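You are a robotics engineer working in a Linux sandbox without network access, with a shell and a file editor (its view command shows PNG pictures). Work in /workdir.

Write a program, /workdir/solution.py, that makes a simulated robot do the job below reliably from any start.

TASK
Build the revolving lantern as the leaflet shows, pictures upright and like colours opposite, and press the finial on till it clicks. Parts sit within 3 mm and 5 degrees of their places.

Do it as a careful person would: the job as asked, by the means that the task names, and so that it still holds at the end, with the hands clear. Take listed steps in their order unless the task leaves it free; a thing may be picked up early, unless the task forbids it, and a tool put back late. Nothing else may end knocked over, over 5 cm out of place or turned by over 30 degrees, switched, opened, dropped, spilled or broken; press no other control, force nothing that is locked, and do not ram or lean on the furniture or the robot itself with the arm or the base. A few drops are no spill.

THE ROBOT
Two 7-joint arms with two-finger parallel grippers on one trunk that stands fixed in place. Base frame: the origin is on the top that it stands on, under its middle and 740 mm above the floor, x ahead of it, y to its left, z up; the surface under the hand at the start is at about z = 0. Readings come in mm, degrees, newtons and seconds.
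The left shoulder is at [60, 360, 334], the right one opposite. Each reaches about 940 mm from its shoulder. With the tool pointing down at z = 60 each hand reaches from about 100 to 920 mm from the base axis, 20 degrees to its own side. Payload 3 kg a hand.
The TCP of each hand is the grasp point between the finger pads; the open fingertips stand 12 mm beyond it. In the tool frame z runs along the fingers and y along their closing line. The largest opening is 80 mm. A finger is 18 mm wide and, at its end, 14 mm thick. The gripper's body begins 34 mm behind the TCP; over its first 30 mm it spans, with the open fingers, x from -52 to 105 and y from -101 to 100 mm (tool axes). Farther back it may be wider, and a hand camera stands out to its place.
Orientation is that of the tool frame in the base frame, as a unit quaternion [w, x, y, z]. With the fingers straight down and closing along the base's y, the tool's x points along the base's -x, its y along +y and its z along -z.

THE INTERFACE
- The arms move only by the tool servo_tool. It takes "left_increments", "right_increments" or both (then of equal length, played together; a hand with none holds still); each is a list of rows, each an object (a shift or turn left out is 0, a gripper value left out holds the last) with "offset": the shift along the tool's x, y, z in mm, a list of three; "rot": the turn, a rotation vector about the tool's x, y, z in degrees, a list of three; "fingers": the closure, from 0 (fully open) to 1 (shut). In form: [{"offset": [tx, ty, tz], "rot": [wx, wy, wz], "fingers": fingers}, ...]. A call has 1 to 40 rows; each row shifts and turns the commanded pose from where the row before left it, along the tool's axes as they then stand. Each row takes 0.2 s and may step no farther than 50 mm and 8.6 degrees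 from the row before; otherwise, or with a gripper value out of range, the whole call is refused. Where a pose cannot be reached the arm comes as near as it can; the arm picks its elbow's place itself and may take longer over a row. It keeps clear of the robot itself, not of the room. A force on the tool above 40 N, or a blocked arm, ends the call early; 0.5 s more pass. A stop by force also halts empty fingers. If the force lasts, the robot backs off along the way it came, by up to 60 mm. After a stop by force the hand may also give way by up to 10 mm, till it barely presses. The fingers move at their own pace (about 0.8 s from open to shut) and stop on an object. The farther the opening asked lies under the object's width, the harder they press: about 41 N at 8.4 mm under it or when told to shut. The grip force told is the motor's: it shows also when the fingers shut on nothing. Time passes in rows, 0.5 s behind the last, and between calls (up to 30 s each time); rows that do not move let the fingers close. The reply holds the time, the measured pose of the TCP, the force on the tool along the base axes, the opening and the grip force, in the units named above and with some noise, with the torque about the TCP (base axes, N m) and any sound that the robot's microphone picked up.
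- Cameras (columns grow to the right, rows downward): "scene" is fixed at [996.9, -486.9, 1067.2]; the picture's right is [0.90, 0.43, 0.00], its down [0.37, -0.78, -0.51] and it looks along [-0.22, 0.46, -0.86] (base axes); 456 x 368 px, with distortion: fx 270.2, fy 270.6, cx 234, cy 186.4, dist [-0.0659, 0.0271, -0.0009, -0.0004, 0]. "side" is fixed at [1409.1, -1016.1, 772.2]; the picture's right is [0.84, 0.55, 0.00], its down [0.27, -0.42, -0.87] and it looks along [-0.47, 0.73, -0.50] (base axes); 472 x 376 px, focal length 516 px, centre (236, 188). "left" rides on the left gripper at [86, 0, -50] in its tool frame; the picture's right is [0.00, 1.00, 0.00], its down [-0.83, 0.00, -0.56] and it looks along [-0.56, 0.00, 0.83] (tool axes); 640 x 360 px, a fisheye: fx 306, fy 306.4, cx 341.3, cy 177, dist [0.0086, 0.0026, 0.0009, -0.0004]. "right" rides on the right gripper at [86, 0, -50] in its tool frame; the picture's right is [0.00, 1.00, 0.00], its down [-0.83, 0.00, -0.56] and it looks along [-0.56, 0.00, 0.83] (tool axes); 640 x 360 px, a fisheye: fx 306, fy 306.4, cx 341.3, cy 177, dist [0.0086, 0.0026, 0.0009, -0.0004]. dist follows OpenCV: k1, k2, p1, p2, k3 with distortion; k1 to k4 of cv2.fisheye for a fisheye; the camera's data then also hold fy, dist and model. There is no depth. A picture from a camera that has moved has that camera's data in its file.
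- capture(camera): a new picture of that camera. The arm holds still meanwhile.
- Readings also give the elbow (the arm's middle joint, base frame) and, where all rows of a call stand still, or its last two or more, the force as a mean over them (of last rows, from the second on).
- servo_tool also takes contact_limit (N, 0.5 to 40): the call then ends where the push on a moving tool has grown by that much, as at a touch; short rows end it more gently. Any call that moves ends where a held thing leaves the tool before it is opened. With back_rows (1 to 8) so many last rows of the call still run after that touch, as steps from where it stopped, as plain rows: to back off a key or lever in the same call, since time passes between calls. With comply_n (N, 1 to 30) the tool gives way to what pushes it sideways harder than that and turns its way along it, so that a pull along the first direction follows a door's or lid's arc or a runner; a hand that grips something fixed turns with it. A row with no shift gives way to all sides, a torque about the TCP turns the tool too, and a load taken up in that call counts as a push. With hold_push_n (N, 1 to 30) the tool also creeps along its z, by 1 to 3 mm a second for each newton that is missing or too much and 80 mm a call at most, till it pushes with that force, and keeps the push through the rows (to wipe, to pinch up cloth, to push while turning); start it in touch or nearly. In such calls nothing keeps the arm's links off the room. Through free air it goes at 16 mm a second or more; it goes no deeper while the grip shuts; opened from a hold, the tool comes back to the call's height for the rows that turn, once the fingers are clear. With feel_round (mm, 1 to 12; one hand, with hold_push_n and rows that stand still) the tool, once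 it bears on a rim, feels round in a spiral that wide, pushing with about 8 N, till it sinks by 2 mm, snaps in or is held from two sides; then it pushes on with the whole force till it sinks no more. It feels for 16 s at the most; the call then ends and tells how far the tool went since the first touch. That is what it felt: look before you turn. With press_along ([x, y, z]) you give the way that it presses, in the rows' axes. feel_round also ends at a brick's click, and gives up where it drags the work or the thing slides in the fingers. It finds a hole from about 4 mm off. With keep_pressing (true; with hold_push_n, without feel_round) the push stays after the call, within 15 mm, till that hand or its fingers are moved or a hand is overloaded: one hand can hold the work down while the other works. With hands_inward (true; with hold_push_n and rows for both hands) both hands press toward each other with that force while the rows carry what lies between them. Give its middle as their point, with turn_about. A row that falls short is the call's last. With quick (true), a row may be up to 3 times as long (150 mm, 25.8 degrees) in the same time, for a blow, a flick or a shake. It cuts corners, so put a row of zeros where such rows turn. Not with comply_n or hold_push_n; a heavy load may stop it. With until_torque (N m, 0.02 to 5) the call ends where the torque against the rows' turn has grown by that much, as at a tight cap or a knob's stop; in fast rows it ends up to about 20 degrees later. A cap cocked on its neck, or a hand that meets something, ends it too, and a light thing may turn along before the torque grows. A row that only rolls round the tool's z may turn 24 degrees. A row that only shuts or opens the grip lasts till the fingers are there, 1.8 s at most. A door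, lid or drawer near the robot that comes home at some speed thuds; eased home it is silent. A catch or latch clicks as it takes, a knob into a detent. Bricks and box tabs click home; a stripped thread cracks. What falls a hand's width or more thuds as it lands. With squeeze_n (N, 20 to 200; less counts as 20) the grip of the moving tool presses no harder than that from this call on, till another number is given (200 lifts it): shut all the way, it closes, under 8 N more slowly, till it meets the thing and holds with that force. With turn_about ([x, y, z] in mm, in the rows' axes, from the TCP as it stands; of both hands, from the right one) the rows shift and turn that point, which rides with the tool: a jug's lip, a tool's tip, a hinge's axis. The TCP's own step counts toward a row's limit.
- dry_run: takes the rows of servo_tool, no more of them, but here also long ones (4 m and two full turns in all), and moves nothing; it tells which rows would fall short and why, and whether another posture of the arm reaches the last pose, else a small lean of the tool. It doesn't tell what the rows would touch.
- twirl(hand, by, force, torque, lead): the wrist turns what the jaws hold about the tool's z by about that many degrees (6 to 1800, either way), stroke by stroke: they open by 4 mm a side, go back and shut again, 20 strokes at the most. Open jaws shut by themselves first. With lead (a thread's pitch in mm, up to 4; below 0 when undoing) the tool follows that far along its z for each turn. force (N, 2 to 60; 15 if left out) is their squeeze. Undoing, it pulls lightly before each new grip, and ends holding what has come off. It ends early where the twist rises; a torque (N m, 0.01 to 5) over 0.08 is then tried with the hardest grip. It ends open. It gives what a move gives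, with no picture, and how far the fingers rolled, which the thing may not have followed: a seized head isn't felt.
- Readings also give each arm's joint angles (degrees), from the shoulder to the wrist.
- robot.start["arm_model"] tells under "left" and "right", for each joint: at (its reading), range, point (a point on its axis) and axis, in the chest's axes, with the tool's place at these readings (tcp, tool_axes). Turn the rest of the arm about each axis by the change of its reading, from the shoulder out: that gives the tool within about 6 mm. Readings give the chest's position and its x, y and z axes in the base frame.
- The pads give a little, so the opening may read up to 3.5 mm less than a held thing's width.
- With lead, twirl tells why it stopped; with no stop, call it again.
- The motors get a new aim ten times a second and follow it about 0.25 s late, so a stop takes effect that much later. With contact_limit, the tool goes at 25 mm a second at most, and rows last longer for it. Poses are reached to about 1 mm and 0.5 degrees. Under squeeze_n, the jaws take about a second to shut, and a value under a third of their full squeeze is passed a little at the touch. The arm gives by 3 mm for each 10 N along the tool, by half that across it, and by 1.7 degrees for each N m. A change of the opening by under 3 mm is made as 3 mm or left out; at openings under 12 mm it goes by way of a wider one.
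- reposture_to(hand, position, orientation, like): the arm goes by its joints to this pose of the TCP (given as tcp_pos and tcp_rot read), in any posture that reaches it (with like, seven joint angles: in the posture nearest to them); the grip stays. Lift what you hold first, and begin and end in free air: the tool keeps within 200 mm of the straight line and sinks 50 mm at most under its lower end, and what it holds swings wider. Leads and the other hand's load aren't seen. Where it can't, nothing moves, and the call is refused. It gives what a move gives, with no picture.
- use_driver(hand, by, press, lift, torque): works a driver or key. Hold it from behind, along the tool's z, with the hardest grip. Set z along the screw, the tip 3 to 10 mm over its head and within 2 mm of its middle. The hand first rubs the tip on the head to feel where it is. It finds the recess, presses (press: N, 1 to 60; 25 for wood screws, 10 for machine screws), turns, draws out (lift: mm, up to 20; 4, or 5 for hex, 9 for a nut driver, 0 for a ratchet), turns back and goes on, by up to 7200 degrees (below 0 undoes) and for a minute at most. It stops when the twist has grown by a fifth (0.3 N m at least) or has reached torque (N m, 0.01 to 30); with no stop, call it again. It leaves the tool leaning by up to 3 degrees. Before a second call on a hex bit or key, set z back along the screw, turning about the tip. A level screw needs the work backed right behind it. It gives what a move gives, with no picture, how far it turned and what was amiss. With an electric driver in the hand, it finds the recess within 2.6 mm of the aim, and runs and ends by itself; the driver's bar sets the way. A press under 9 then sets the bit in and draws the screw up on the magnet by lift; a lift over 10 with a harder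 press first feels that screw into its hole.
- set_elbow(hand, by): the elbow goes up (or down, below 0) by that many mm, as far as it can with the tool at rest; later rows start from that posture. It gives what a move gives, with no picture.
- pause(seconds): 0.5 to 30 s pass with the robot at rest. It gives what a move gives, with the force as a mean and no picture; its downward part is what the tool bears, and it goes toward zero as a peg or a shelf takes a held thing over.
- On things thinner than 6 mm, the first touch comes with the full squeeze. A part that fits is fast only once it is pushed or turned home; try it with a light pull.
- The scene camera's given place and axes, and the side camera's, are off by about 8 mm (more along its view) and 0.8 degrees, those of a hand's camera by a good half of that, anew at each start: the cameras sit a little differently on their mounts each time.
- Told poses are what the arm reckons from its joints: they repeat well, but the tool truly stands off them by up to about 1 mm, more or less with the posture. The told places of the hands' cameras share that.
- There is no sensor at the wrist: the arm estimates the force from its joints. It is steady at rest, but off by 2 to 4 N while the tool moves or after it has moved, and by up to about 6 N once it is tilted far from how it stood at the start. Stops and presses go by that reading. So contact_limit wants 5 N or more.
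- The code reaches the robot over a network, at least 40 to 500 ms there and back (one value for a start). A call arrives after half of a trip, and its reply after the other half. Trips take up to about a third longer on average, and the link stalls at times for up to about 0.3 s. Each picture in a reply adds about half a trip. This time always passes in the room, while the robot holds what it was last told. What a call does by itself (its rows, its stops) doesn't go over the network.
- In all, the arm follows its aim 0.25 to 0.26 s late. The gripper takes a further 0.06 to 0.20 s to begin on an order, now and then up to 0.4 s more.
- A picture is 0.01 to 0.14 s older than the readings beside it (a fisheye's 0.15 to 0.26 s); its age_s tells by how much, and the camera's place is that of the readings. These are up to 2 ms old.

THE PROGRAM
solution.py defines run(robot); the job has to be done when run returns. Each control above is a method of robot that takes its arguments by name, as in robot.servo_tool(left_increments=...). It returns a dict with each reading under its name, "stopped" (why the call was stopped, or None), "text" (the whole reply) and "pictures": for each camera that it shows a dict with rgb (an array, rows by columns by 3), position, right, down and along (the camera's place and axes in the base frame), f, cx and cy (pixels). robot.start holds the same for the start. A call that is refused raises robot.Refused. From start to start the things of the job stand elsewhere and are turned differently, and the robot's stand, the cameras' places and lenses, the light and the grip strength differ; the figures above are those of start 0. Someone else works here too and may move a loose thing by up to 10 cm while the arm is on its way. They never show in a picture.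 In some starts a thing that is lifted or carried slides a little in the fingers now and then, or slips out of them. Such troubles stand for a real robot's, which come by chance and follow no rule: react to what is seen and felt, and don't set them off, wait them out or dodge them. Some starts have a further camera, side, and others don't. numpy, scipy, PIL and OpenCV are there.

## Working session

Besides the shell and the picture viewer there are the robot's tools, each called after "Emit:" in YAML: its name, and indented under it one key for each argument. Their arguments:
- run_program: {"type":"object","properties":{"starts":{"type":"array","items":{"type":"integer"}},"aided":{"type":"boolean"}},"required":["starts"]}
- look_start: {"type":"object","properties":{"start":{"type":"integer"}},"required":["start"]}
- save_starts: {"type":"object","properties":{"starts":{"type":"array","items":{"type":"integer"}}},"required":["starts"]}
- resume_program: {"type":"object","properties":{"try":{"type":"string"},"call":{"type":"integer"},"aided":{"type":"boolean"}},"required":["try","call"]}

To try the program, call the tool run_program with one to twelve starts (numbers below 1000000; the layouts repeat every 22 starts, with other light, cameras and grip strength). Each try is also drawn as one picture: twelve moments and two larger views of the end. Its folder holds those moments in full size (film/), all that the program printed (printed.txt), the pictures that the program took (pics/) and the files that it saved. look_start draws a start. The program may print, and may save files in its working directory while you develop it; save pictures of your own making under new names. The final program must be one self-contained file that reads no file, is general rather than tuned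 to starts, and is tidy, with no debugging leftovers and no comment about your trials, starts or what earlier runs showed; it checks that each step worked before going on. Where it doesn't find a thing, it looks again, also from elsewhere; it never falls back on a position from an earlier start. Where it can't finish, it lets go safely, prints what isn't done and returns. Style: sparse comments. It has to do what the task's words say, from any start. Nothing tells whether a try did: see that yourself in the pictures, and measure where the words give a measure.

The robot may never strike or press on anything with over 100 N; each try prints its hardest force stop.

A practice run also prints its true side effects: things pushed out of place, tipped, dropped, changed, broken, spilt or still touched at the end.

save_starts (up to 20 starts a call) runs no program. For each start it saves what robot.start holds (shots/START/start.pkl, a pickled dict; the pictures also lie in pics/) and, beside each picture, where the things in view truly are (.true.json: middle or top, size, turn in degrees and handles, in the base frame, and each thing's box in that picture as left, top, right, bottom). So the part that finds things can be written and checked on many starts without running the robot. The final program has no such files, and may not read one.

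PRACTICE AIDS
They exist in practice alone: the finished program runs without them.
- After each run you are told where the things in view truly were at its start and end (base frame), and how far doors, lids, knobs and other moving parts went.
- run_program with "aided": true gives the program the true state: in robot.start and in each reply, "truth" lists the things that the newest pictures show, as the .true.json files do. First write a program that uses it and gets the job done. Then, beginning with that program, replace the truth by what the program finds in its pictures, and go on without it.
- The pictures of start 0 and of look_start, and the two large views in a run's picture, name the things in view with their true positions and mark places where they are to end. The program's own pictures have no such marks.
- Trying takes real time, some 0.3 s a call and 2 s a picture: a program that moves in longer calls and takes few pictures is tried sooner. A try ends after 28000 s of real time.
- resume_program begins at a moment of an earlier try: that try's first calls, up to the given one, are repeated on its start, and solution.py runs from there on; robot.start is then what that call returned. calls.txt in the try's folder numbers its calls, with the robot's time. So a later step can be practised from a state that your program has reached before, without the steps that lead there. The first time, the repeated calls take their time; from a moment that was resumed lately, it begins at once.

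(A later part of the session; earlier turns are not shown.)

Emit:
run_program:
  starts: [1,2,3,4,5,6,7,8,9,10]

```text
start 1: the program ran to its end; ended at 46 s after 30 calls; force stops 0; side effects: none; picture: runs/009_start1/film.png
truly, at the start (base frame, mm): lantern base middle [765.0, -9.0, 11.0], turned 83.0 degrees; lantern light middle [638.0, 82.0, 9.0], turned 44.0 degrees; spindle middle [732.0, 145.0, 47.0], turned 89.0 degrees; paper drum middle [841.0, 147.0, 36.0], turned -82.0 degrees; grooved post middle [733.0, 185.0, 73.0], turned 89.0 degrees; grooved post middle [734.0, 225.0, 73.0], turned 89.0 degrees; grooved post middle [735.0, 265.0, 73.0], turned 89.0 degrees; grooved post middle [736.0, 305.0, 73.0], turned 89.0 degrees; yellow lantern panel middle [852.0, 419.0, 63.0], turned 105.0 degrees; pink lantern panel middle [820.0, 410.0, 63.0], turned 105.0 degrees; yellow lantern panel middle [783.0, 400.0, 63.0], turned 105.0 degrees; pink lantern panel middle [746.0, 391.0, 63.0], turned 105.0 degrees; top frame middle [812.0, -425.0, 14.0], turned -26.0 degrees; lantern roof middle [737.0, -217.0, 31.0], turned 97.0 degrees; finial middle [629.0, -47.0, 9.0], turned -27.0 degrees; beater middle [405.0, -194.0, 63.0], turned -90.0 degrees
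truly, at the end (base frame, mm): lantern base middle [765.0, -9.0, 11.0], turned 83.0 degrees; lantern light middle [638.0, 82.0, 9.0], turned 44.0 degrees; spindle middle [732.0, 145.0, 47.0], turned 89.0 degrees; paper drum middle [841.0, 147.0, 36.0], turned -82.0 degrees; grooved post middle [733.0, 185.0, 73.0], turned 89.0 degrees; grooved post middle [734.0, 225.0, 73.0], turned 89.0 degrees; grooved post middle [735.0, 265.0, 73.0], turned 89.0 degrees; grooved post middle [736.0, 305.0, 73.0], turned 89.0 degrees; yellow lantern panel middle [852.0, 419.0, 63.0], turned 105.0 degrees; pink lantern panel middle [820.0, 410.0, 63.0], turned 105.0 degrees; yellow lantern panel middle [783.0, 400.0, 63.0], turned 105.0 degrees; pink lantern panel middle [746.0, 391.0, 63.0], turned 105.0 degrees; top frame middle [812.0, -425.0, 14.0], turned -26.0 degrees; lantern roof middle [737.0, -217.0, 31.0], turned 97.0 degrees; finial middle [629.0, -47.0, 9.0], turned -27.0 degrees; slotted panel stand middle [799.0, 405.0, 13.0], turned 105.0 degrees

start 2: the program ran to its end; ended at 48 s after 30 calls; force stops 0; side effects: none; picture: runs/009_start2/film.png
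truly, at the start (base frame, mm): lantern base middle [687.0, -79.0, 11.0], turned 96.0 degrees; lantern light middle [847.0, -47.0, 9.0], turned -130.0 degrees; spindle middle [728.0, 48.0, 47.0], turned 98.0 degrees; paper drum middle [868.0, 45.0, 36.0], turned -163.0 degrees; grooved post middle [723.0, 87.0, 73.0], turned 98.0 degrees; grooved post middle [717.0, 127.0, 73.0], turned 98.0 degrees; grooved post middle [712.0, 167.0, 73.0], turned 98.0 degrees; grooved post middle [707.0, 206.0, 73.0], turned 98.0 degrees; yellow lantern panel middle [859.0, 366.0, 63.0], turned 120.0 degrees; pink lantern panel middle [830.0, 349.0, 63.0], turned 120.0 degrees; yellow lantern panel middle [797.0, 330.0, 63.0], turned 120.0 degrees; pink lantern panel middle [765.0, 311.0, 63.0], turned 120.0 degrees; top frame middle [815.0, -462.0, 14.0], turned 92.0 degrees; lantern roof middle [794.0, -278.0, 31.0], turned 14.0 degrees; finial middle [812.0, -167.0, 9.0], turned 159.0 degrees; beater middle [405.0, -294.0, 63.0], turned -90.0 degrees
truly, at the end (base frame, mm): lantern base middle [687.0, -79.0, 11.0], turned 96.0 degrees; lantern light middle [847.0, -47.0, 9.0], turned -130.0 degrees; spindle middle [728.0, 48.0, 47.0], turned 98.0 degrees; paper drum middle [868.0, 45.0, 36.0], turned -163.0 degrees; grooved post middle [723.0, 87.0, 73.0], turned 98.0 degrees; grooved post middle [717.0, 127.0, 73.0], turned 98.0 degrees; grooved post middle [712.0, 167.0, 73.0], turned 98.0 degrees; grooved post middle [707.0, 206.0, 73.0], turned 98.0 degrees; yellow lantern panel middle [859.0, 366.0, 63.0], turned 120.0 degrees; pink lantern panel middle [830.0, 349.0, 63.0], turned 120.0 degrees; yellow lantern panel middle [797.0, 330.0, 63.0], turned 120.0 degrees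; pink lantern panel middle [765.0, 311.0, 63.0], turned 120.0 degrees; top frame middle [815.0, -462.0, 14.0], turned 92.0 degrees; lantern roof middle [794.0, -278.0, 31.0], turned 14.0 degrees; finial middle [812.0, -167.0, 9.0], turned 159.0 degrees; slotted panel stand middle [812.0, 339.0, 13.0], turned 120.0 degrees

start 3: the program ran to its end; ended at 49 s after 30 calls; force stops 0; side effects: none; picture: runs/009_start3/film.png
truly, at the start (base frame, mm): lantern base middle [647.0, -55.0, 11.0], turned -116.0 degrees; lantern light middle [641.0, 100.0, 9.0], turned -115.0 degrees; spindle middle [733.0, 87.0, 47.0], turned 94.0 degrees; paper drum middle [861.0, 329.0, 36.0], turned 173.0 degrees; grooved post middle [730.0, 127.0, 73.0], turned 94.0 degrees; grooved post middle [727.0, 167.0, 73.0], turned 94.0 degrees; grooved post middle [725.0, 207.0, 73.0], turned 94.0 degrees; grooved post middle [722.0, 247.0, 73.0], turned 94.0 degrees; yellow lantern panel middle [886.0, 430.0, 63.0], turned 89.0 degrees; pink lantern panel middle [852.0, 430.0, 63.0], turned 89.0 degrees; yellow lantern panel middle [814.0, 431.0, 63.0], turned 89.0 degrees; pink lantern panel middle [776.0, 431.0, 63.0], turned 89.0 degrees; top frame middle [752.0, -344.0, 18.0], turned -176.0 degrees; lantern roof middle [842.0, -158.0, 31.0], turned -12.0 degrees; finial middle [834.0, 57.0, 9.0], turned -19.0 degrees; lantern leaflet middle [546.0, -381.0, 133.0], turned 87.0 degrees
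truly, at the end (base frame, mm): lantern base middle [647.0, -55.0, 11.0], turned -116.0 degrees; lantern light middle [641.0, 100.0, 9.0], turned -115.0 degrees; spindle middle [733.0, 87.0, 47.0], turned 94.0 degrees; paper drum middle [861.0, 329.0, 36.0], turned 173.0 degrees; grooved post middle [730.0, 127.0, 73.0], turned 94.0 degrees; grooved post middle [727.0, 167.0, 73.0], turned 94.0 degrees; grooved post middle [725.0, 207.0, 73.0], turned 94.0 degrees; grooved post middle [722.0, 247.0, 73.0], turned 94.0 degrees; yellow lantern panel middle [886.0, 430.0, 63.0], turned 89.0 degrees; pink lantern panel middle [852.0, 430.0, 63.0], turned 89.0 degrees; yellow lantern panel middle [814.0, 431.0, 63.0], turned 89.0 degrees; pink lantern panel middle [776.0, 431.0, 63.0], turned 89.0 degrees; top frame middle [752.0, -344.0, 18.0], turned -176.0 degrees; lantern roof middle [842.0, -158.0, 31.0], turned -12.0 degrees; finial middle [834.0, 57.0, 9.0], turned -19.0 degrees; slotted panel stand middle [831.0, 431.0, 13.0], turned 89.0 degrees

start 4: the program ran to its end; ended at 54 s after 30 calls; force stops 0; side effects: none; picture: runs/009_start4/film.png
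truly, at the start (base frame, mm): lantern base middle [573.0, -8.0, 11.0], turned -100.0 degrees; lantern light middle [824.0, -20.0, 9.0], turned -155.0 degrees; spindle middle [731.0, 84.0, 47.0], turned 83.0 degrees; paper drum middle [854.0, 73.0, 36.0], turned 127.0 degrees; grooved post middle [736.0, 124.0, 73.0], turned 83.0 degrees; grooved post middle [741.0, 164.0, 73.0], turned 83.0 degrees; grooved post middle [745.0, 203.0, 73.0], turned 83.0 degrees; grooved post middle [750.0, 243.0, 73.0], turned 83.0 degrees; yellow lantern panel middle [823.0, 345.0, 63.0], turned 97.0 degrees; pink lantern panel middle [790.0, 341.0, 63.0], turned 97.0 degrees; yellow lantern panel middle [752.0, 336.0, 63.0], turned 97.0 degrees; pink lantern panel middle [714.0, 331.0, 63.0], turned 97.0 degrees; top frame middle [828.0, -411.0, 17.0], turned -92.0 degrees; lantern roof middle [788.0, -222.0, 31.0], turned 60.0 degrees; finial middle [716.0, -29.0, 9.0], turned -152.0 degrees; gift box leaflet middle [551.0, 770.0, 133.0], turned 90.0 degrees
truly, at the end (base frame, mm): lantern base middle [573.0, -8.0, 11.0], turned -100.0 degrees; lantern light middle [824.0, -20.0, 9.0], turned -155.0 degrees; spindle middle [731.0, 84.0, 47.0], turned 83.0 degrees; paper drum middle [854.0, 73.0, 36.0], turned 127.0 degrees; grooved post middle [736.0, 124.0, 73.0], turned 83.0 degrees; grooved post middle [741.0, 164.0, 73.0], turned 83.0 degrees; grooved post middle [745.0, 203.0, 73.0], turned 83.0 degrees; grooved post middle [750.0, 243.0, 73.0], turned 83.0 degrees; yellow lantern panel middle [823.0, 345.0, 63.0], turned 97.0 degrees; pink lantern panel middle [790.0, 341.0, 63.0], turned 97.0 degrees; yellow lantern panel middle [752.0, 336.0, 63.0], turned 97.0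 degrees; pink lantern panel middle [714.0, 331.0, 63.0], turned 97.0 degrees; top frame middle [828.0, -411.0, 17.0], turned -92.0 degrees; lantern roof middle [788.0, -222.0, 31.0], turned 60.0 degrees; finial middle [716.0, -29.0, 9.0], turned -152.0 degrees; slotted panel stand middle [769.0, 338.0, 13.0], turned 97.0 degrees

start 5: the program ran to its end; ended at 57 s after 30 calls; force stops 0; side effects: none; picture: runs/009_start5/film.png
truly, at the start (base frame, mm): lantern base middle [715.0, -62.0, 11.0], turned 99.0 degrees; lantern light middle [836.0, 76.0, 9.0], turned -2.0 degrees; spindle middle [734.0, 82.0, 47.0], turned 84.0 degrees; paper drum middle [853.0, 189.0, 36.0], turned 49.0 degrees; grooved post middle [738.0, 122.0, 73.0], turned 84.0 degrees; grooved post middle [742.0, 162.0, 73.0], turned 84.0 degrees; grooved post middle [746.0, 202.0, 73.0], turned 84.0 degrees; grooved post middle [750.0, 242.0, 73.0], turned 84.0 degrees; yellow lantern panel middle [846.0, 363.0, 63.0], turned 80.0 degrees; pink lantern panel middle [813.0, 369.0, 63.0], turned 80.0 degrees; yellow lantern panel middle [776.0, 376.0, 63.0], turned 80.0 degrees; pink lantern panel middle [738.0, 382.0, 63.0], turned 80.0 degrees; top frame middle [800.0, -457.0, 18.0], turned 33.0 degrees; lantern roof middle [821.0, -245.0, 31.0], turned 123.0 degrees; finial middle [854.0, -28.0, 9.0], turned -72.0 degrees; lantern leaflet middle [545.0, -424.0, 133.0], turned 89.0 degrees
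truly, at the end (base frame, mm): lantern base middle [715.0, -62.0, 11.0], turned 99.0 degrees; lantern light middle [836.0, 76.0, 9.0], turned -2.0 degrees; spindle middle [734.0, 82.0, 47.0], turned 84.0 degrees; paper drum middle [853.0, 189.0, 36.0], turned 49.0 degrees; grooved post middle [738.0, 122.0, 73.0], turned 84.0 degrees; grooved post middle [742.0, 162.0, 73.0], turned 84.0 degrees; grooved post middle [746.0, 202.0, 73.0], turned 84.0 degrees; grooved post middle [750.0, 242.0, 73.0], turned 84.0 degrees; yellow lantern panel middle [846.0, 363.0, 63.0], turned 80.0 degrees; pink lantern panel middle [813.0, 369.0, 63.0], turned 80.0 degrees; yellow lantern panel middle [776.0, 376.0, 63.0], turned 80.0 degrees; pink lantern panel middle [738.0, 382.0, 63.0], turned 80.0 degrees; top frame middle [800.0, -457.0, 18.0], turned 33.0 degrees; lantern roof middle [821.0, -245.0, 31.0], turned 123.0 degrees; finial middle [854.0, -28.0, 9.0], turned -72.0 degrees; slotted panel stand middle [792.0, 373.0, 13.0], turned 80.0 degrees

start 6: the program ran to its end; ended at 51 s after 30 calls; force stops 0; side effects: none; picture: runs/009_start6/film.png
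truly, at the start (base frame, mm): lantern base middle [654.0, 48.0, 11.0], turned 61.0 degrees; lantern light middle [859.0, -20.0, 9.0], turned -86.0 degrees; spindle middle [731.0, 197.0, 47.0], turned 90.0 degrees; paper drum middle [835.0, 261.0, 36.0], turned -163.0 degrees; grooved post middle [731.0, 237.0, 73.0], turned 90.0 degrees; grooved post middle [730.0, 277.0, 73.0], turned 90.0 degrees; grooved post middle [730.0, 317.0, 73.0], turned 90.0 degrees; grooved post middle [730.0, 357.0, 73.0], turned 90.0 degrees; yellow lantern panel middle [849.0, 464.0, 63.0], turned 99.0 degrees; pink lantern panel middle [816.0, 459.0, 63.0], turned 99.0 degrees; yellow lantern panel middle [778.0, 452.0, 63.0], turned 99.0 degrees; pink lantern panel middle [741.0, 446.0, 63.0], turned 99.0 degrees; top frame middle [771.0, -359.0, 14.0], turned 98.0 degrees; lantern roof middle [778.0, -159.0, 31.0], turned 89.0 degrees; finial middle [862.0, 88.0, 9.0], turned -146.0 degrees; lantern leaflet middle [551.0, -330.0, 133.0], turned 90.0 degrees
truly, at the end (base frame, mm): lantern base middle [654.0, 48.0, 11.0], turned 61.0 degrees; lantern light middle [859.0, -20.0, 9.0], turned -86.0 degrees; spindle middle [731.0, 197.0, 47.0], turned 90.0 degrees; paper drum middle [835.0, 261.0, 36.0], turned -163.0 degrees; grooved post middle [731.0, 237.0, 73.0], turned 90.0 degrees; grooved post middle [730.0, 277.0, 73.0], turned 90.0 degrees; grooved post middle [730.0, 317.0, 73.0], turned 90.0 degrees; grooved post middle [730.0, 357.0, 73.0], turned 90.0 degrees; yellow lantern panel middle [849.0, 464.0, 63.0], turned 99.0 degrees; pink lantern panel middle [816.0, 459.0, 63.0], turned 99.0 degrees; yellow lantern panel middle [778.0, 452.0, 63.0], turned 99.0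 degrees; pink lantern panel middle [741.0, 446.0, 63.0], turned 99.0 degrees; top frame middle [771.0, -359.0, 14.0], turned 98.0 degrees; lantern roof middle [778.0, -159.0, 31.0], turned 89.0 degrees; finial middle [862.0, 88.0, 9.0], turned -146.0 degrees; slotted panel stand middle [795.0, 455.0, 13.0], turned 99.0 degrees

start 7: the program ran to its end; ended at 48 s after 30 calls; force stops 0; side effects: none; picture: runs/009_start7/film.png
truly, at the start (base frame, mm): lantern base middle [584.0, -95.0, 11.0], turned 8.0 degrees; lantern light middle [890.0, 124.0, 9.0], turned -115.0 degrees; spindle middle [701.0, 46.0, 47.0], turned 89.0 degrees; paper drum middle [911.0, -147.0, 36.0], turned -145.0 degrees; grooved post middle [702.0, 86.0, 73.0], turned 89.0 degrees; grooved post middle [703.0, 126.0, 73.0], turned 89.0 degrees; grooved post middle [703.0, 166.0, 73.0], turned 89.0 degrees; grooved post middle [704.0, 206.0, 73.0], turned 89.0 degrees; yellow lantern panel middle [872.0, 308.0, 63.0], turned 86.0 degrees; pink lantern panel middle [839.0, 310.0, 63.0], turned 86.0 degrees; yellow lantern panel middle [801.0, 312.0, 63.0], turned 86.0 degrees; pink lantern panel middle [763.0, 315.0, 63.0], turned 86.0 degrees; top frame middle [751.0, -462.0, 18.0], turned 64.0 degrees; lantern roof middle [751.0, -154.0, 31.0], turned 98.0 degrees; finial middle [776.0, 1.0, 9.0], turned -17.0 degrees; beater middle [405.0, -294.0, 63.0], turned -90.0 degrees
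truly, at the end (base frame, mm): lantern base middle [584.0, -95.0, 11.0], turned 8.0 degrees; lantern light middle [890.0, 124.0, 9.0], turned -115.0 degrees; spindle middle [701.0, 46.0, 47.0], turned 89.0 degrees; paper drum middle [911.0, -147.0, 36.0], turned -145.0 degrees; grooved post middle [702.0, 86.0, 73.0], turned 89.0 degrees; grooved post middle [703.0, 126.0, 73.0], turned 89.0 degrees; grooved post middle [703.0, 166.0, 73.0], turned 89.0 degrees; grooved post middle [704.0, 206.0, 73.0], turned 89.0 degrees; yellow lantern panel middle [872.0, 308.0, 63.0], turned 86.0 degrees; pink lantern panel middle [839.0, 310.0, 63.0], turned 86.0 degrees; yellow lantern panel middle [801.0, 312.0, 63.0], turned 86.0 degrees; pink lantern panel middle [763.0, 315.0, 63.0], turned 86.0 degrees; top frame middle [751.0, -462.0, 18.0], turned 64.0 degrees; lantern roof middle [751.0, -154.0, 31.0], turned 98.0 degrees; finial middle [776.0, 1.0, 9.0], turned -17.0 degrees; slotted panel stand middle [818.0, 311.0, 13.0], turned 86.0 degrees

start 8: the program ran to its end; ended at 47 s after 30 calls; force stops 0; side effects: none; picture: runs/009_start8/film.png
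truly, at the start (base frame, mm): lantern base middle [622.0, 99.0, 11.0], turned -119.0 degrees; lantern light middle [808.0, 253.0, 9.0], turned 117.0 degrees; spindle middle [706.0, 237.0, 47.0], turned 86.0 degrees; paper drum middle [837.0, 92.0, 36.0], turned -167.0 degrees; grooved post middle [709.0, 277.0, 73.0], turned 86.0 degrees; grooved post middle [712.0, 317.0, 73.0], turned 86.0 degrees; grooved post middle [715.0, 357.0, 73.0], turned 86.0 degrees; grooved post middle [718.0, 397.0, 73.0], turned 86.0 degrees; yellow lantern panel middle [897.0, 399.0, 63.0], turned 92.0 degrees; pink lantern panel middle [863.0, 398.0, 63.0], turned 92.0 degrees; yellow lantern panel middle [825.0, 396.0, 63.0], turned 92.0 degrees; pink lantern panel middle [787.0, 395.0, 63.0], turned 92.0 degrees; top frame middle [779.0, -351.0, 14.0], turned 159.0 degrees; lantern roof middle [796.0, -88.0, 31.0], turned 95.0 degrees; finial middle [749.0, 46.0, 9.0], turned 131.0 degrees; beater middle [405.0, -94.0, 63.0], turned -90.0 degrees
truly, at the end (base frame, mm): lantern base middle [622.0, 99.0, 11.0], turned -119.0 degrees; lantern light middle [808.0, 253.0, 9.0], turned 117.0 degrees; spindle middle [706.0, 237.0, 47.0], turned 86.0 degrees; paper drum middle [837.0, 92.0, 36.0], turned -167.0 degrees; grooved post middle [709.0, 277.0, 73.0], turned 86.0 degrees; grooved post middle [712.0, 317.0, 73.0], turned 86.0 degrees; grooved post middle [715.0, 357.0, 73.0], turned 86.0 degrees; grooved post middle [718.0, 397.0, 73.0], turned 86.0 degrees; yellow lantern panel middle [897.0, 399.0, 63.0], turned 92.0 degrees; pink lantern panel middle [863.0, 398.0, 63.0], turned 92.0 degrees; yellow lantern panel middle [825.0, 396.0, 63.0], turned 92.0 degrees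; pink lantern panel middle [787.0, 395.0, 63.0], turned 92.0 degrees; top frame middle [779.0, -351.0, 14.0], turned 159.0 degrees; lantern roof middle [796.0, -88.0, 31.0], turned 95.0 degrees; finial middle [749.0, 46.0, 9.0], turned 131.0 degrees; slotted panel stand middle [842.0, 397.0, 13.0], turned 92.0 degrees

start 9: the program ran to its end; ended at 61 s after 30 calls; force stops 0; side effects: none; picture: runs/009_start9/film.png
truly, at the start (base frame, mm): lantern base middle [701.0, -13.0, 11.0], turned 84.0 degrees; lantern light middle [891.0, 448.0, 9.0], turned -101.0 degrees; spindle middle [736.0, 113.0, 47.0], turned 99.0 degrees; paper drum middle [866.0, 14.0, 36.0], turned 85.0 degrees; grooved post middle [729.0, 152.0, 73.0], turned 99.0 degrees; grooved post middle [722.0, 192.0, 73.0], turned 99.0 degrees; grooved post middle [716.0, 231.0, 73.0], turned 99.0 degrees; grooved post middle [709.0, 271.0, 73.0], turned 99.0 degrees; yellow lantern panel middle [818.0, 427.0, 63.0], turned 94.0 degrees; pink lantern panel middle [784.0, 424.0, 63.0], turned 94.0 degrees; yellow lantern panel middle [746.0, 422.0, 63.0], turned 94.0 degrees; pink lantern panel middle [708.0, 419.0, 63.0], turned 94.0 degrees; top frame middle [795.0, -424.0, 15.0], turned -60.0 degrees; lantern roof middle [747.0, -178.0, 31.0], turned 94.0 degrees; finial middle [903.0, -175.0, 9.0], turned 35.0 degrees; gift box leaflet middle [551.0, 820.0, 133.0], turned 90.0 degrees
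truly, at the end (base frame, mm): lantern base middle [701.0, -13.0, 11.0], turned 84.0 degrees; lantern light middle [891.0, 448.0, 9.0], turned -101.0 degrees; spindle middle [736.0, 113.0, 47.0], turned 99.0 degrees; paper drum middle [866.0, 14.0, 36.0], turned 85.0 degrees; grooved post middle [729.0, 152.0, 73.0], turned 99.0 degrees; grooved post middle [722.0, 192.0, 73.0], turned 99.0 degrees; grooved post middle [716.0, 231.0, 73.0], turned 99.0 degrees; grooved post middle [709.0, 271.0, 73.0], turned 99.0 degrees; yellow lantern panel middle [818.0, 427.0, 63.0], turned 94.0 degrees; pink lantern panel middle [784.0, 424.0, 63.0], turned 94.0 degrees; yellow lantern panel middle [746.0, 422.0, 63.0], turned 94.0 degrees; pink lantern panel middle [708.0, 419.0, 63.0], turned 94.0 degrees; top frame middle [795.0, -424.0, 15.0], turned -60.0 degrees; lantern roof middle [747.0, -178.0, 31.0], turned 94.0 degrees; finial middle [903.0, -175.0, 9.0], turned 35.0 degrees; slotted panel stand middle [763.0, 423.0, 13.0], turned 94.0 degrees

start 10: the program ran to its end; ended at 55 s after 30 calls; force stops 0; side effects: none; picture: runs/009_start10/film.png
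truly, at the start (base frame, mm): lantern base middle [670.0, -1.0, 11.0], turned -83.0 degrees; lantern light middle [829.0, 328.0, 9.0], turned 37.0 degrees; spindle middle [709.0, 134.0, 47.0], turned 83.0 degrees; paper drum middle [837.0, 229.0, 36.0], turned -146.0 degrees; grooved post middle [714.0, 173.0, 73.0], turned 83.0 degrees; grooved post middle [719.0, 213.0, 73.0], turned 83.0 degrees; grooved post middle [724.0, 253.0, 73.0], turned 83.0 degrees; grooved post middle [729.0, 292.0, 73.0], turned 83.0 degrees; yellow lantern panel middle [873.0, 449.0, 63.0], turned 103.0 degrees; pink lantern panel middle [840.0, 442.0, 63.0], turned 103.0 degrees; yellow lantern panel middle [803.0, 433.0, 63.0], turned 103.0 degrees; pink lantern panel middle [766.0, 425.0, 63.0], turned 103.0 degrees; top frame middle [838.0, -427.0, 14.0], turned -94.0 degrees; lantern roof middle [743.0, -200.0, 31.0], turned 89.0 degrees; finial middle [900.0, -238.0, 9.0], turned 71.0 degrees; lantern leaflet middle [556.0, -374.0, 133.0], turned 88.0 degrees
truly, at the end (base frame, mm): lantern base middle [670.0, -1.0, 11.0], turned -83.0 degrees; lantern light middle [829.0, 328.0, 9.0], turned 37.0 degrees; spindle middle [709.0, 134.0, 47.0], turned 83.0 degrees; paper drum middle [837.0, 229.0, 36.0], turned -146.0 degrees; grooved post middle [714.0, 173.0, 73.0], turned 83.0 degrees; grooved post middle [719.0, 213.0, 73.0], turned 83.0 degrees; grooved post middle [724.0, 253.0, 73.0], turned 83.0 degrees; grooved post middle [729.0, 292.0, 73.0], turned 83.0 degrees; yellow lantern panel middle [873.0, 449.0, 63.0], turned 103.0 degrees; pink lantern panel middle [840.0, 442.0, 63.0], turned 103.0 degrees; yellow lantern panel middle [803.0, 433.0, 63.0], turned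 103.0 degrees; pink lantern panel middle [766.0, 425.0, 63.0], turned 103.0 degrees; top frame middle [838.0, -427.0, 14.0], turned -94.0 degrees; lantern roof middle [743.0, -200.0, 31.0], turned 89.0 degrees; finial middle [900.0, -238.0, 9.0], turned 71.0 degrees; slotted panel stand middle [819.0, 437.0, 13.0], turned 103.0 degrees
```

Emit:
run_program:
  starts: [11,12,13,14,15,16,17,18,20,21]

```text
start 11: the program ran to its end; ended at 55 s after 30 calls; force stops 0; side effects: none; picture: runs/010_start11/film.png
truly, at the start (base frame, mm): lantern base middle [700.0, -3.0, 11.0], turned 83.0 degrees; lantern light middle [890.0, 178.0, 9.0], turned -149.0 degrees; spindle middle [780.0, 156.0, 47.0], turned 99.0 degrees; paper drum middle [882.0, 291.0, 36.0], turned 148.0 degrees; grooved post middle [774.0, 196.0, 73.0], turned 99.0 degrees; grooved post middle [768.0, 235.0, 73.0], turned 99.0 degrees; grooved post middle [762.0, 275.0, 73.0], turned 99.0 degrees; grooved post middle [756.0, 314.0, 73.0], turned 99.0 degrees; yellow lantern panel middle [831.0, 402.0, 63.0], turned 90.0 degrees; pink lantern panel middle [797.0, 402.0, 63.0], turned 90.0 degrees; yellow lantern panel middle [759.0, 403.0, 63.0], turned 90.0 degrees; pink lantern panel middle [721.0, 403.0, 63.0], turned 90.0 degrees; top frame middle [795.0, -473.0, 13.0], turned 22.0 degrees; lantern roof middle [748.0, -184.0, 31.0], turned 91.0 degrees; finial middle [572.0, 96.0, 9.0], turned -172.0 degrees; lantern leaflet middle [551.0, -315.0, 133.0], turned 88.0 degrees
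truly, at the end (base frame, mm): lantern base middle [700.0, -3.0, 11.0], turned 83.0 degrees; lantern light middle [890.0, 178.0, 9.0], turned -149.0 degrees; spindle middle [780.0, 156.0, 47.0], turned 99.0 degrees; paper drum middle [882.0, 291.0, 36.0], turned 148.0 degrees; grooved post middle [774.0, 196.0, 73.0], turned 99.0 degrees; grooved post middle [768.0, 235.0, 73.0], turned 99.0 degrees; grooved post middle [762.0, 275.0, 73.0], turned 99.0 degrees; grooved post middle [756.0, 314.0, 73.0], turned 99.0 degrees; yellow lantern panel middle [831.0, 402.0, 63.0], turned 90.0 degrees; pink lantern panel middle [797.0, 402.0, 63.0], turned 90.0 degrees; yellow lantern panel middle [759.0, 403.0, 63.0], turned 90.0 degrees; pink lantern panel middle [721.0, 403.0, 63.0], turned 90.0 degrees; top frame middle [795.0, -473.0, 13.0], turned 22.0 degrees; lantern roof middle [748.0, -184.0, 31.0], turned 91.0 degrees; finial middle [572.0, 96.0, 9.0], turned -172.0 degrees; slotted panel stand middle [776.0, 403.0, 13.0], turned 90.0 degrees

start 12: the program ran to its end; ended at 54 s after 30 calls; force stops 0; side effects: none; picture: runs/010_start12/film.png
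truly, at the start (base frame, mm): lantern base middle [629.0, -18.0, 11.0], turned -173.0 degrees; lantern light middle [839.0, 212.0, 9.0], turned -17.0 degrees; spindle middle [748.0, 125.0, 47.0], turned 95.0 degrees; paper drum middle [802.0, 28.0, 36.0], turned -88.0 degrees; grooved post middle [744.0, 164.0, 73.0], turned 95.0 degrees; grooved post middle [741.0, 204.0, 73.0], turned 95.0 degrees; grooved post middle [737.0, 244.0, 73.0], turned 95.0 degrees; grooved post middle [733.0, 284.0, 73.0], turned 95.0 degrees; yellow lantern panel middle [825.0, 415.0, 63.0], turned 77.0 degrees; pink lantern panel middle [793.0, 423.0, 63.0], turned 77.0 degrees; yellow lantern panel middle [756.0, 432.0, 63.0], turned 77.0 degrees; pink lantern panel middle [719.0, 441.0, 63.0], turned 77.0 degrees; top frame middle [807.0, -346.0, 18.0], turned -172.0 degrees; lantern roof middle [770.0, -184.0, 31.0], turned 89.0 degrees; finial middle [876.0, 89.0, 9.0], turned 126.0 degrees; beater middle [405.0, -194.0, 63.0], turned -90.0 degrees
truly, at the end (base frame, mm): lantern base middle [629.0, -18.0, 11.0], turned -173.0 degrees; lantern light middle [839.0, 212.0, 9.0], turned -17.0 degrees; spindle middle [748.0, 125.0, 47.0], turned 95.0 degrees; paper drum middle [802.0, 28.0, 36.0], turned -88.0 degrees; grooved post middle [744.0, 164.0, 73.0], turned 95.0 degrees; grooved post middle [741.0, 204.0, 73.0], turned 95.0 degrees; grooved post middle [737.0, 244.0, 73.0], turned 95.0 degrees; grooved post middle [733.0, 284.0, 73.0], turned 95.0 degrees; yellow lantern panel middle [825.0, 415.0, 63.0], turned 77.0 degrees; pink lantern panel middle [793.0, 423.0, 63.0], turned 77.0 degrees; yellow lantern panel middle [756.0, 432.0, 63.0], turned 77.0 degrees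; pink lantern panel middle [719.0, 441.0, 63.0], turned 77.0 degrees; top frame middle [807.0, -346.0, 18.0], turned -172.0 degrees; lantern roof middle [770.0, -184.0, 31.0], turned 89.0 degrees; finial middle [876.0, 89.0, 9.0], turned 126.0 degrees; slotted panel stand middle [772.0, 428.0, 13.0], turned 77.0 degrees

start 13: the program ran to its end; ended at 59 s after 30 calls; force stops 0; side effects: none; picture: runs/010_start13/film.png
truly, at the start (base frame, mm): lantern base middle [606.0, -115.0, 11.0], turned 62.0 degrees; lantern light middle [845.0, 192.0, 9.0], turned -132.0 degrees; spindle middle [719.0, 45.0, 47.0], turned 94.0 degrees; paper drum middle [863.0, 95.0, 36.0], turned -94.0 degrees; grooved post middle [716.0, 85.0, 73.0], turned 94.0 degrees; grooved post middle [714.0, 125.0, 73.0], turned 94.0 degrees; grooved post middle [711.0, 165.0, 73.0], turned 94.0 degrees; grooved post middle [708.0, 205.0, 73.0], turned 94.0 degrees; yellow lantern panel middle [813.0, 296.0, 63.0], turned 69.0 degrees; pink lantern panel middle [781.0, 308.0, 63.0], turned 69.0 degrees; yellow lantern panel middle [746.0, 322.0, 63.0], turned 69.0 degrees; pink lantern panel middle [710.0, 335.0, 63.0], turned 69.0 degrees; top frame middle [821.0, -358.0, 14.0], turned -20.0 degrees; lantern roof middle [822.0, -137.0, 31.0], turned 159.0 degrees; finial middle [696.0, -416.0, 9.0], turned 19.0 degrees; xylophone leaflet middle [559.0, 280.0, 133.0], turned -90.0 degrees
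truly, at the end (base frame, mm): lantern base middle [606.0, -115.0, 11.0], turned 62.0 degrees; lantern light middle [845.0, 192.0, 9.0], turned -132.0 degrees; spindle middle [719.0, 45.0, 47.0], turned 94.0 degrees; paper drum middle [863.0, 95.0, 36.0], turned -94.0 degrees; grooved post middle [716.0, 85.0, 73.0], turned 94.0 degrees; grooved post middle [714.0, 125.0, 73.0], turned 94.0 degrees; grooved post middle [711.0, 165.0, 73.0], turned 94.0 degrees; grooved post middle [708.0, 205.0, 73.0], turned 94.0 degrees; yellow lantern panel middle [813.0, 296.0, 63.0], turned 69.0 degrees; pink lantern panel middle [781.0, 308.0, 63.0], turned 69.0 degrees; yellow lantern panel middle [746.0, 322.0, 63.0], turned 69.0 degrees; pink lantern panel middle [710.0, 335.0, 63.0], turned 69.0 degrees; top frame middle [821.0, -358.0, 14.0], turned -20.0 degrees; lantern roof middle [822.0, -137.0, 31.0], turned 159.0 degrees; finial middle [696.0, -416.0, 9.0], turned 19.0 degrees; slotted panel stand middle [761.0, 316.0, 13.0], turned 69.0 degrees

start 14: the program ran to its end; ended at 58 s after 30 calls; force stops 0; side effects: none; picture: runs/010_start14/film.png
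truly, at the start (base frame, mm): lantern base middle [738.0, -70.0, 11.0], turned -3.0 degrees; lantern light middle [899.0, 125.0, 9.0], turned -176.0 degrees; spindle middle [735.0, 72.0, 47.0], turned 94.0 degrees; paper drum middle [891.0, 211.0, 36.0], turned 44.0 degrees; grooved post middle [732.0, 112.0, 73.0], turned 94.0 degrees; grooved post middle [729.0, 152.0, 73.0], turned 94.0 degrees; grooved post middle [727.0, 192.0, 73.0], turned 94.0 degrees; grooved post middle [724.0, 232.0, 73.0], turned 94.0 degrees; yellow lantern panel middle [813.0, 330.0, 63.0], turned 85.0 degrees; pink lantern panel middle [779.0, 333.0, 63.0], turned 85.0 degrees; yellow lantern panel middle [742.0, 336.0, 63.0], turned 85.0 degrees; pink lantern panel middle [704.0, 339.0, 63.0], turned 85.0 degrees; top frame middle [797.0, -463.0, 14.0], turned 86.0 degrees; lantern roof middle [801.0, -244.0, 31.0], turned 81.0 degrees; finial middle [880.0, -140.0, 9.0], turned -35.0 degrees; gift box leaflet middle [551.0, 770.0, 133.0], turned 90.0 degrees
truly, at the end (base frame, mm): lantern base middle [738.0, -70.0, 11.0], turned -3.0 degrees; lantern light middle [899.0, 125.0, 9.0], turned -176.0 degrees; spindle middle [735.0, 72.0, 47.0], turned 94.0 degrees; paper drum middle [891.0, 211.0, 36.0], turned 44.0 degrees; grooved post middle [732.0, 112.0, 73.0], turned 94.0 degrees; grooved post middle [729.0, 152.0, 73.0], turned 94.0 degrees; grooved post middle [727.0, 192.0, 73.0], turned 94.0 degrees; grooved post middle [724.0, 232.0, 73.0], turned 94.0 degrees; yellow lantern panel middle [813.0, 330.0, 63.0], turned 85.0 degrees; pink lantern panel middle [779.0, 333.0, 63.0], turned 85.0 degrees; yellow lantern panel middle [742.0, 336.0, 63.0], turned 85.0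 degrees; pink lantern panel middle [704.0, 339.0, 63.0], turned 85.0 degrees; top frame middle [797.0, -463.0, 14.0], turned 86.0 degrees; lantern roof middle [801.0, -244.0, 31.0], turned 81.0 degrees; finial middle [880.0, -140.0, 9.0], turned -35.0 degrees; slotted panel stand middle [758.0, 334.0, 13.0], turned 85.0 degrees

start 15: the program ran to its end; ended at 49 s after 30 calls; force stops 0; side effects: none; picture: runs/010_start15/film.png
truly, at the start (base frame, mm): lantern base middle [617.0, -154.0, 11.0], turned 112.0 degrees; lantern light middle [819.0, 7.0, 9.0], turned -92.0 degrees; spindle middle [727.0, -8.0, 47.0], turned 91.0 degrees; paper drum middle [875.0, 158.0, 36.0], turned 42.0 degrees; grooved post middle [727.0, 32.0, 73.0], turned 91.0 degrees; grooved post middle [726.0, 72.0, 73.0], turned 91.0 degrees; grooved post middle [725.0, 112.0, 73.0], turned 91.0 degrees; grooved post middle [725.0, 152.0, 73.0], turned 91.0 degrees; yellow lantern panel middle [843.0, 327.0, 63.0], turned 100.0 degrees; pink lantern panel middle [810.0, 321.0, 63.0], turned 100.0 degrees; yellow lantern panel middle [772.0, 314.0, 63.0], turned 100.0 degrees; pink lantern panel middle [735.0, 307.0, 63.0], turned 100.0 degrees; top frame middle [820.0, -532.0, 14.0], turned -151.0 degrees; lantern roof middle [816.0, -187.0, 31.0], turned -116.0 degrees; finial middle [820.0, -58.0, 9.0], turned 89.0 degrees; gift box leaflet middle [551.0, 720.0, 133.0], turned 90.0 degrees
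truly, at the end (base frame, mm): lantern base middle [617.0, -154.0, 11.0], turned 112.0 degrees; lantern light middle [819.0, 7.0, 9.0], turned -92.0 degrees; spindle middle [727.0, -8.0, 47.0], turned 91.0 degrees; paper drum middle [875.0, 158.0, 36.0], turned 42.0 degrees; grooved post middle [727.0, 32.0, 73.0], turned 91.0 degrees; grooved post middle [726.0, 72.0, 73.0], turned 91.0 degrees; grooved post middle [725.0, 112.0, 73.0], turned 91.0 degrees; grooved post middle [725.0, 152.0, 73.0], turned 91.0 degrees; yellow lantern panel middle [843.0, 327.0, 63.0], turned 100.0 degrees; pink lantern panel middle [810.0, 321.0, 63.0], turned 100.0 degrees; yellow lantern panel middle [772.0, 314.0, 63.0], turned 100.0 degrees; pink lantern panel middle [735.0, 307.0, 63.0], turned 100.0 degrees; top frame middle [820.0, -532.0, 14.0], turned -151.0 degrees; lantern roof middle [816.0, -187.0, 31.0], turned -116.0 degrees; finial middle [820.0, -58.0, 9.0], turned 89.0 degrees; slotted panel stand middle [789.0, 317.0, 13.0], turned 100.0 degrees

start 16: the program ran to its end; ended at 55 s after 30 calls; force stops 0; side effects: none; picture: runs/010_start16/film.png
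truly, at the start (base frame, mm): lantern base middle [627.0, 5.0, 11.0], turned -3.0 degrees; lantern light middle [852.0, 305.0, 9.0], turned 28.0 degrees; spindle middle [741.0, 156.0, 47.0], turned 101.0 degrees; paper drum middle [880.0, 85.0, 36.0], turned 101.0 degrees; grooved post middle [733.0, 196.0, 73.0], turned 101.0 degrees; grooved post middle [725.0, 235.0, 73.0], turned 101.0 degrees; grooved post middle [717.0, 274.0, 73.0], turned 101.0 degrees; grooved post middle [709.0, 313.0, 73.0], turned 101.0 degrees; yellow lantern panel middle [826.0, 426.0, 63.0], turned 99.0 degrees; pink lantern panel middle [792.0, 420.0, 63.0], turned 99.0 degrees; yellow lantern panel middle [755.0, 415.0, 63.0], turned 99.0 degrees; pink lantern panel middle [717.0, 409.0, 63.0], turned 99.0 degrees; top frame middle [807.0, -414.0, 14.0], turned -134.0 degrees; lantern roof middle [751.0, -187.0, 31.0], turned 64.0 degrees; finial middle [867.0, -242.0, 9.0], turned -133.0 degrees; beater middle [405.0, -194.0, 63.0], turned -90.0 degrees
truly, at the end (base frame, mm): lantern base middle [627.0, 5.0, 11.0], turned -3.0 degrees; lantern light middle [852.0, 305.0, 9.0], turned 28.0 degrees; spindle middle [741.0, 156.0, 47.0], turned 101.0 degrees; paper drum middle [880.0, 85.0, 36.0], turned 101.0 degrees; grooved post middle [733.0, 196.0, 73.0], turned 101.0 degrees; grooved post middle [725.0, 235.0, 73.0], turned 101.0 degrees; grooved post middle [717.0, 274.0, 73.0], turned 101.0 degrees; grooved post middle [709.0, 313.0, 73.0], turned 101.0 degrees; yellow lantern panel middle [826.0, 426.0, 63.0], turned 99.0 degrees; pink lantern panel middle [792.0, 420.0, 63.0], turned 99.0 degrees; yellow lantern panel middle [755.0, 415.0, 63.0], turned 99.0 degrees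; pink lantern panel middle [717.0, 409.0, 63.0], turned 99.0 degrees; top frame middle [807.0, -414.0, 14.0], turned -134.0 degrees; lantern roof middle [751.0, -187.0, 31.0], turned 64.0 degrees; finial middle [867.0, -242.0, 9.0], turned -133.0 degrees; slotted panel stand middle [771.0, 417.0, 13.0], turned 99.0 degrees

start 17: the program ran to its end; ended at 50 s after 30 calls; force stops 0; side effects: none; picture: runs/010_start17/film.png
truly, at the start (base frame, mm): lantern base middle [684.0, 18.0, 11.0], turned 80.0 degrees; lantern light middle [885.0, 166.0, 9.0], turned 114.0 degrees; spindle middle [757.0, 155.0, 47.0], turned 79.0 degrees; paper drum middle [895.0, 267.0, 36.0], turned 76.0 degrees; grooved post middle [765.0, 194.0, 73.0], turned 79.0 degrees; grooved post middle [772.0, 233.0, 73.0], turned 79.0 degrees; grooved post middle [779.0, 272.0, 73.0], turned 79.0 degrees; grooved post middle [787.0, 312.0, 73.0], turned 79.0 degrees; yellow lantern panel middle [825.0, 405.0, 63.0], turned 86.0 degrees; pink lantern panel middle [791.0, 407.0, 63.0], turned 86.0 degrees; yellow lantern panel middle [753.0, 409.0, 63.0], turned 86.0 degrees; pink lantern panel middle [715.0, 412.0, 63.0], turned 86.0 degrees; top frame middle [790.0, -425.0, 15.0], turned -165.0 degrees; lantern roof middle [778.0, -154.0, 31.0], turned -88.0 degrees; finial middle [827.0, -32.0, 9.0], turned 174.0 degrees; beater middle [405.0, -194.0, 63.0], turned -90.0 degrees
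truly, at the end (base frame, mm): lantern base middle [684.0, 18.0, 11.0], turned 80.0 degrees; lantern light middle [885.0, 166.0, 9.0], turned 114.0 degrees; spindle middle [757.0, 155.0, 47.0], turned 79.0 degrees; paper drum middle [895.0, 267.0, 36.0], turned 76.0 degrees; grooved post middle [765.0, 194.0, 73.0], turned 79.0 degrees; grooved post middle [772.0, 233.0, 73.0], turned 79.0 degrees; grooved post middle [779.0, 272.0, 73.0], turned 79.0 degrees; grooved post middle [787.0, 312.0, 73.0], turned 79.0 degrees; yellow lantern panel middle [825.0, 405.0, 63.0], turned 86.0 degrees; pink lantern panel middle [791.0, 407.0, 63.0], turned 86.0 degrees; yellow lantern panel middle [753.0, 409.0, 63.0], turned 86.0 degrees; pink lantern panel middle [715.0, 412.0, 63.0], turned 86.0 degrees; top frame middle [790.0, -425.0, 15.0], turned -165.0 degrees; lantern roof middle [778.0, -154.0, 31.0], turned -88.0 degrees; finial middle [827.0, -32.0, 9.0], turned 174.0 degrees; slotted panel stand middle [770.0, 408.0, 13.0], turned 86.0 degrees

start 18: the program ran to its end; ended at 56 s after 30 calls; force stops 0; side effects: none; picture: runs/010_start18/film.png
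truly, at the start (base frame, mm): lantern base middle [713.0, 13.0, 11.0], turned 87.0 degrees; lantern light middle [883.0, 262.0, 9.0], turned -40.0 degrees; spindle middle [764.0, 134.0, 47.0], turned 103.0 degrees; paper drum middle [870.0, -4.0, 36.0], turned 20.0 degrees; grooved post middle [755.0, 173.0, 73.0], turned 103.0 degrees; grooved post middle [746.0, 212.0, 73.0], turned 103.0 degrees; grooved post middle [738.0, 251.0, 73.0], turned 103.0 degrees; grooved post middle [729.0, 290.0, 73.0], turned 103.0 degrees; yellow lantern panel middle [826.0, 394.0, 63.0], turned 72.0 degrees; pink lantern panel middle [794.0, 404.0, 63.0], turned 72.0 degrees; yellow lantern panel middle [757.0, 416.0, 63.0], turned 72.0 degrees; pink lantern panel middle [721.0, 427.0, 63.0], turned 72.0 degrees; top frame middle [815.0, -333.0, 18.0], turned 175.0 degrees; lantern roof middle [759.0, -158.0, 31.0], turned -103.0 degrees; finial middle [890.0, 160.0, 9.0], turned 156.0 degrees; gift box leaflet middle [551.0, 820.0, 133.0], turned 90.0 degrees
truly, at the end (base frame, mm): lantern base middle [713.0, 13.0, 11.0], turned 87.0 degrees; lantern light middle [883.0, 262.0, 9.0], turned -40.0 degrees; spindle middle [764.0, 134.0, 47.0], turned 103.0 degrees; paper drum middle [870.0, -4.0, 36.0], turned 20.0 degrees; grooved post middle [755.0, 173.0, 73.0], turned 103.0 degrees; grooved post middle [746.0, 212.0, 73.0], turned 103.0 degrees; grooved post middle [738.0, 251.0, 73.0], turned 103.0 degrees; grooved post middle [729.0, 290.0, 73.0], turned 103.0 degrees; yellow lantern panel middle [826.0, 394.0, 63.0], turned 72.0 degrees; pink lantern panel middle [794.0, 404.0, 63.0], turned 72.0 degrees; yellow lantern panel middle [757.0, 416.0, 63.0], turned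 72.0 degrees; pink lantern panel middle [721.0, 427.0, 63.0], turned 72.0 degrees; top frame middle [815.0, -333.0, 18.0], turned 175.0 degrees; lantern roof middle [759.0, -158.0, 31.0], turned -103.0 degrees; finial middle [890.0, 160.0, 9.0], turned 156.0 degrees; slotted panel stand middle [773.0, 411.0, 13.0], turned 72.0 degrees

start 20: the program ran to its end; ended at 47 s after 30 calls; force stops 0; side effects: none; picture: runs/010_start20/film.png
truly, at the start (base frame, mm): lantern base middle [737.0, 15.0, 11.0], turned 89.0 degrees; lantern light middle [878.0, -51.0, 9.0], turned -69.0 degrees; spindle middle [708.0, 139.0, 47.0], turned 66.0 degrees; paper drum middle [887.0, 97.0, 36.0], turned 122.0 degrees; grooved post middle [725.0, 176.0, 73.0], turned 66.0 degrees; grooved post middle [741.0, 213.0, 73.0], turned 66.0 degrees; grooved post middle [757.0, 249.0, 73.0], turned 66.0 degrees; grooved post middle [773.0, 286.0, 73.0], turned 66.0 degrees; yellow lantern panel middle [817.0, 433.0, 63.0], turned 101.0 degrees; pink lantern panel middle [784.0, 427.0, 63.0], turned 101.0 degrees; yellow lantern panel middle [747.0, 420.0, 63.0], turned 101.0 degrees; pink lantern panel middle [709.0, 413.0, 63.0], turned 101.0 degrees; top frame middle [841.0, -395.0, 14.0], turned 1.0 degrees; lantern roof middle [753.0, -187.0, 31.0], turned -85.0 degrees; finial middle [888.0, 223.0, 9.0], turned -118.0 degrees; lantern leaflet middle [547.0, -370.0, 133.0], turned 87.0 degrees
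truly, at the end (base frame, mm): lantern base middle [737.0, 15.0, 11.0], turned 89.0 degrees; lantern light middle [878.0, -51.0, 9.0], turned -69.0 degrees; spindle middle [708.0, 139.0, 47.0], turned 66.0 degrees; paper drum middle [887.0, 97.0, 36.0], turned 122.0 degrees; grooved post middle [725.0, 176.0, 73.0], turned 66.0 degrees; grooved post middle [741.0, 213.0, 73.0], turned 66.0 degrees; grooved post middle [757.0, 249.0, 73.0], turned 66.0 degrees; grooved post middle [773.0, 286.0, 73.0], turned 66.0 degrees; yellow lantern panel middle [817.0, 433.0, 63.0], turned 101.0 degrees; pink lantern panel middle [784.0, 427.0, 63.0], turned 101.0 degrees; yellow lantern panel middle [747.0, 420.0, 63.0], turned 101.0 degrees; pink lantern panel middle [709.0, 413.0, 63.0], turned 101.0 degrees; top frame middle [841.0, -395.0, 14.0], turned 1.0 degrees; lantern roof middle [753.0, -187.0, 31.0], turned -85.0 degrees; finial middle [888.0, 223.0, 9.0], turned -118.0 degrees; slotted panel stand middle [763.0, 423.0, 13.0], turned 101.0 degrees

start 21: the program ran to its end; ended at 59 s after 30 calls; force stops 0; side effects: none; picture: runs/010_start21/film.png
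truly, at the start (base frame, mm): lantern base middle [727.0, 5.0, 11.0], turned 6.0 degrees; lantern light middle [849.0, 8.0, 9.0], turned 155.0 degrees; spindle middle [719.0, 130.0, 47.0], turned 84.0 degrees; paper drum middle [909.0, 425.0, 36.0], turned -100.0 degrees; grooved post middle [723.0, 169.0, 73.0], turned 84.0 degrees; grooved post middle [727.0, 209.0, 73.0], turned 84.0 degrees; grooved post middle [731.0, 249.0, 73.0], turned 84.0 degrees; grooved post middle [735.0, 289.0, 73.0], turned 84.0 degrees; yellow lantern panel middle [830.0, 391.0, 63.0], turned 86.0 degrees; pink lantern panel middle [797.0, 394.0, 63.0], turned 86.0 degrees; yellow lantern panel middle [759.0, 397.0, 63.0], turned 86.0 degrees; pink lantern panel middle [721.0, 400.0, 63.0], turned 86.0 degrees; top frame middle [811.0, -438.0, 15.0], turned 62.0 degrees; lantern roof middle [831.0, -187.0, 31.0], turned 125.0 degrees; finial middle [894.0, -57.0, 9.0], turned -55.0 degrees; beater middle [405.0, -194.0, 63.0], turned -90.0 degrees
truly, at the end (base frame, mm): lantern base middle [727.0, 5.0, 11.0], turned 6.0 degrees; lantern light middle [849.0, 8.0, 9.0], turned 155.0 degrees; spindle middle [719.0, 130.0, 47.0], turned 84.0 degrees; paper drum middle [909.0, 425.0, 36.0], turned -100.0 degrees; grooved post middle [723.0, 169.0, 73.0], turned 84.0 degrees; grooved post middle [727.0, 209.0, 73.0], turned 84.0 degrees; grooved post middle [731.0, 249.0, 73.0], turned 84.0 degrees; grooved post middle [735.0, 289.0, 73.0], turned 84.0 degrees; yellow lantern panel middle [830.0, 391.0, 63.0], turned 86.0 degrees; pink lantern panel middle [797.0, 394.0, 63.0], turned 86.0 degrees; yellow lantern panel middle [759.0, 397.0, 63.0], turned 86.0 degrees; pink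 lantern panel middle [721.0, 400.0, 63.0], turned 86.0 degrees; top frame middle [811.0, -438.0, 15.0], turned 62.0 degrees; lantern roof middle [831.0, -187.0, 31.0], turned 125.0 degrees; finial middle [894.0, -57.0, 9.0], turned -55.0 degrees; slotted panel stand middle [776.0, 395.0, 13.0], turned 86.0 degrees
```

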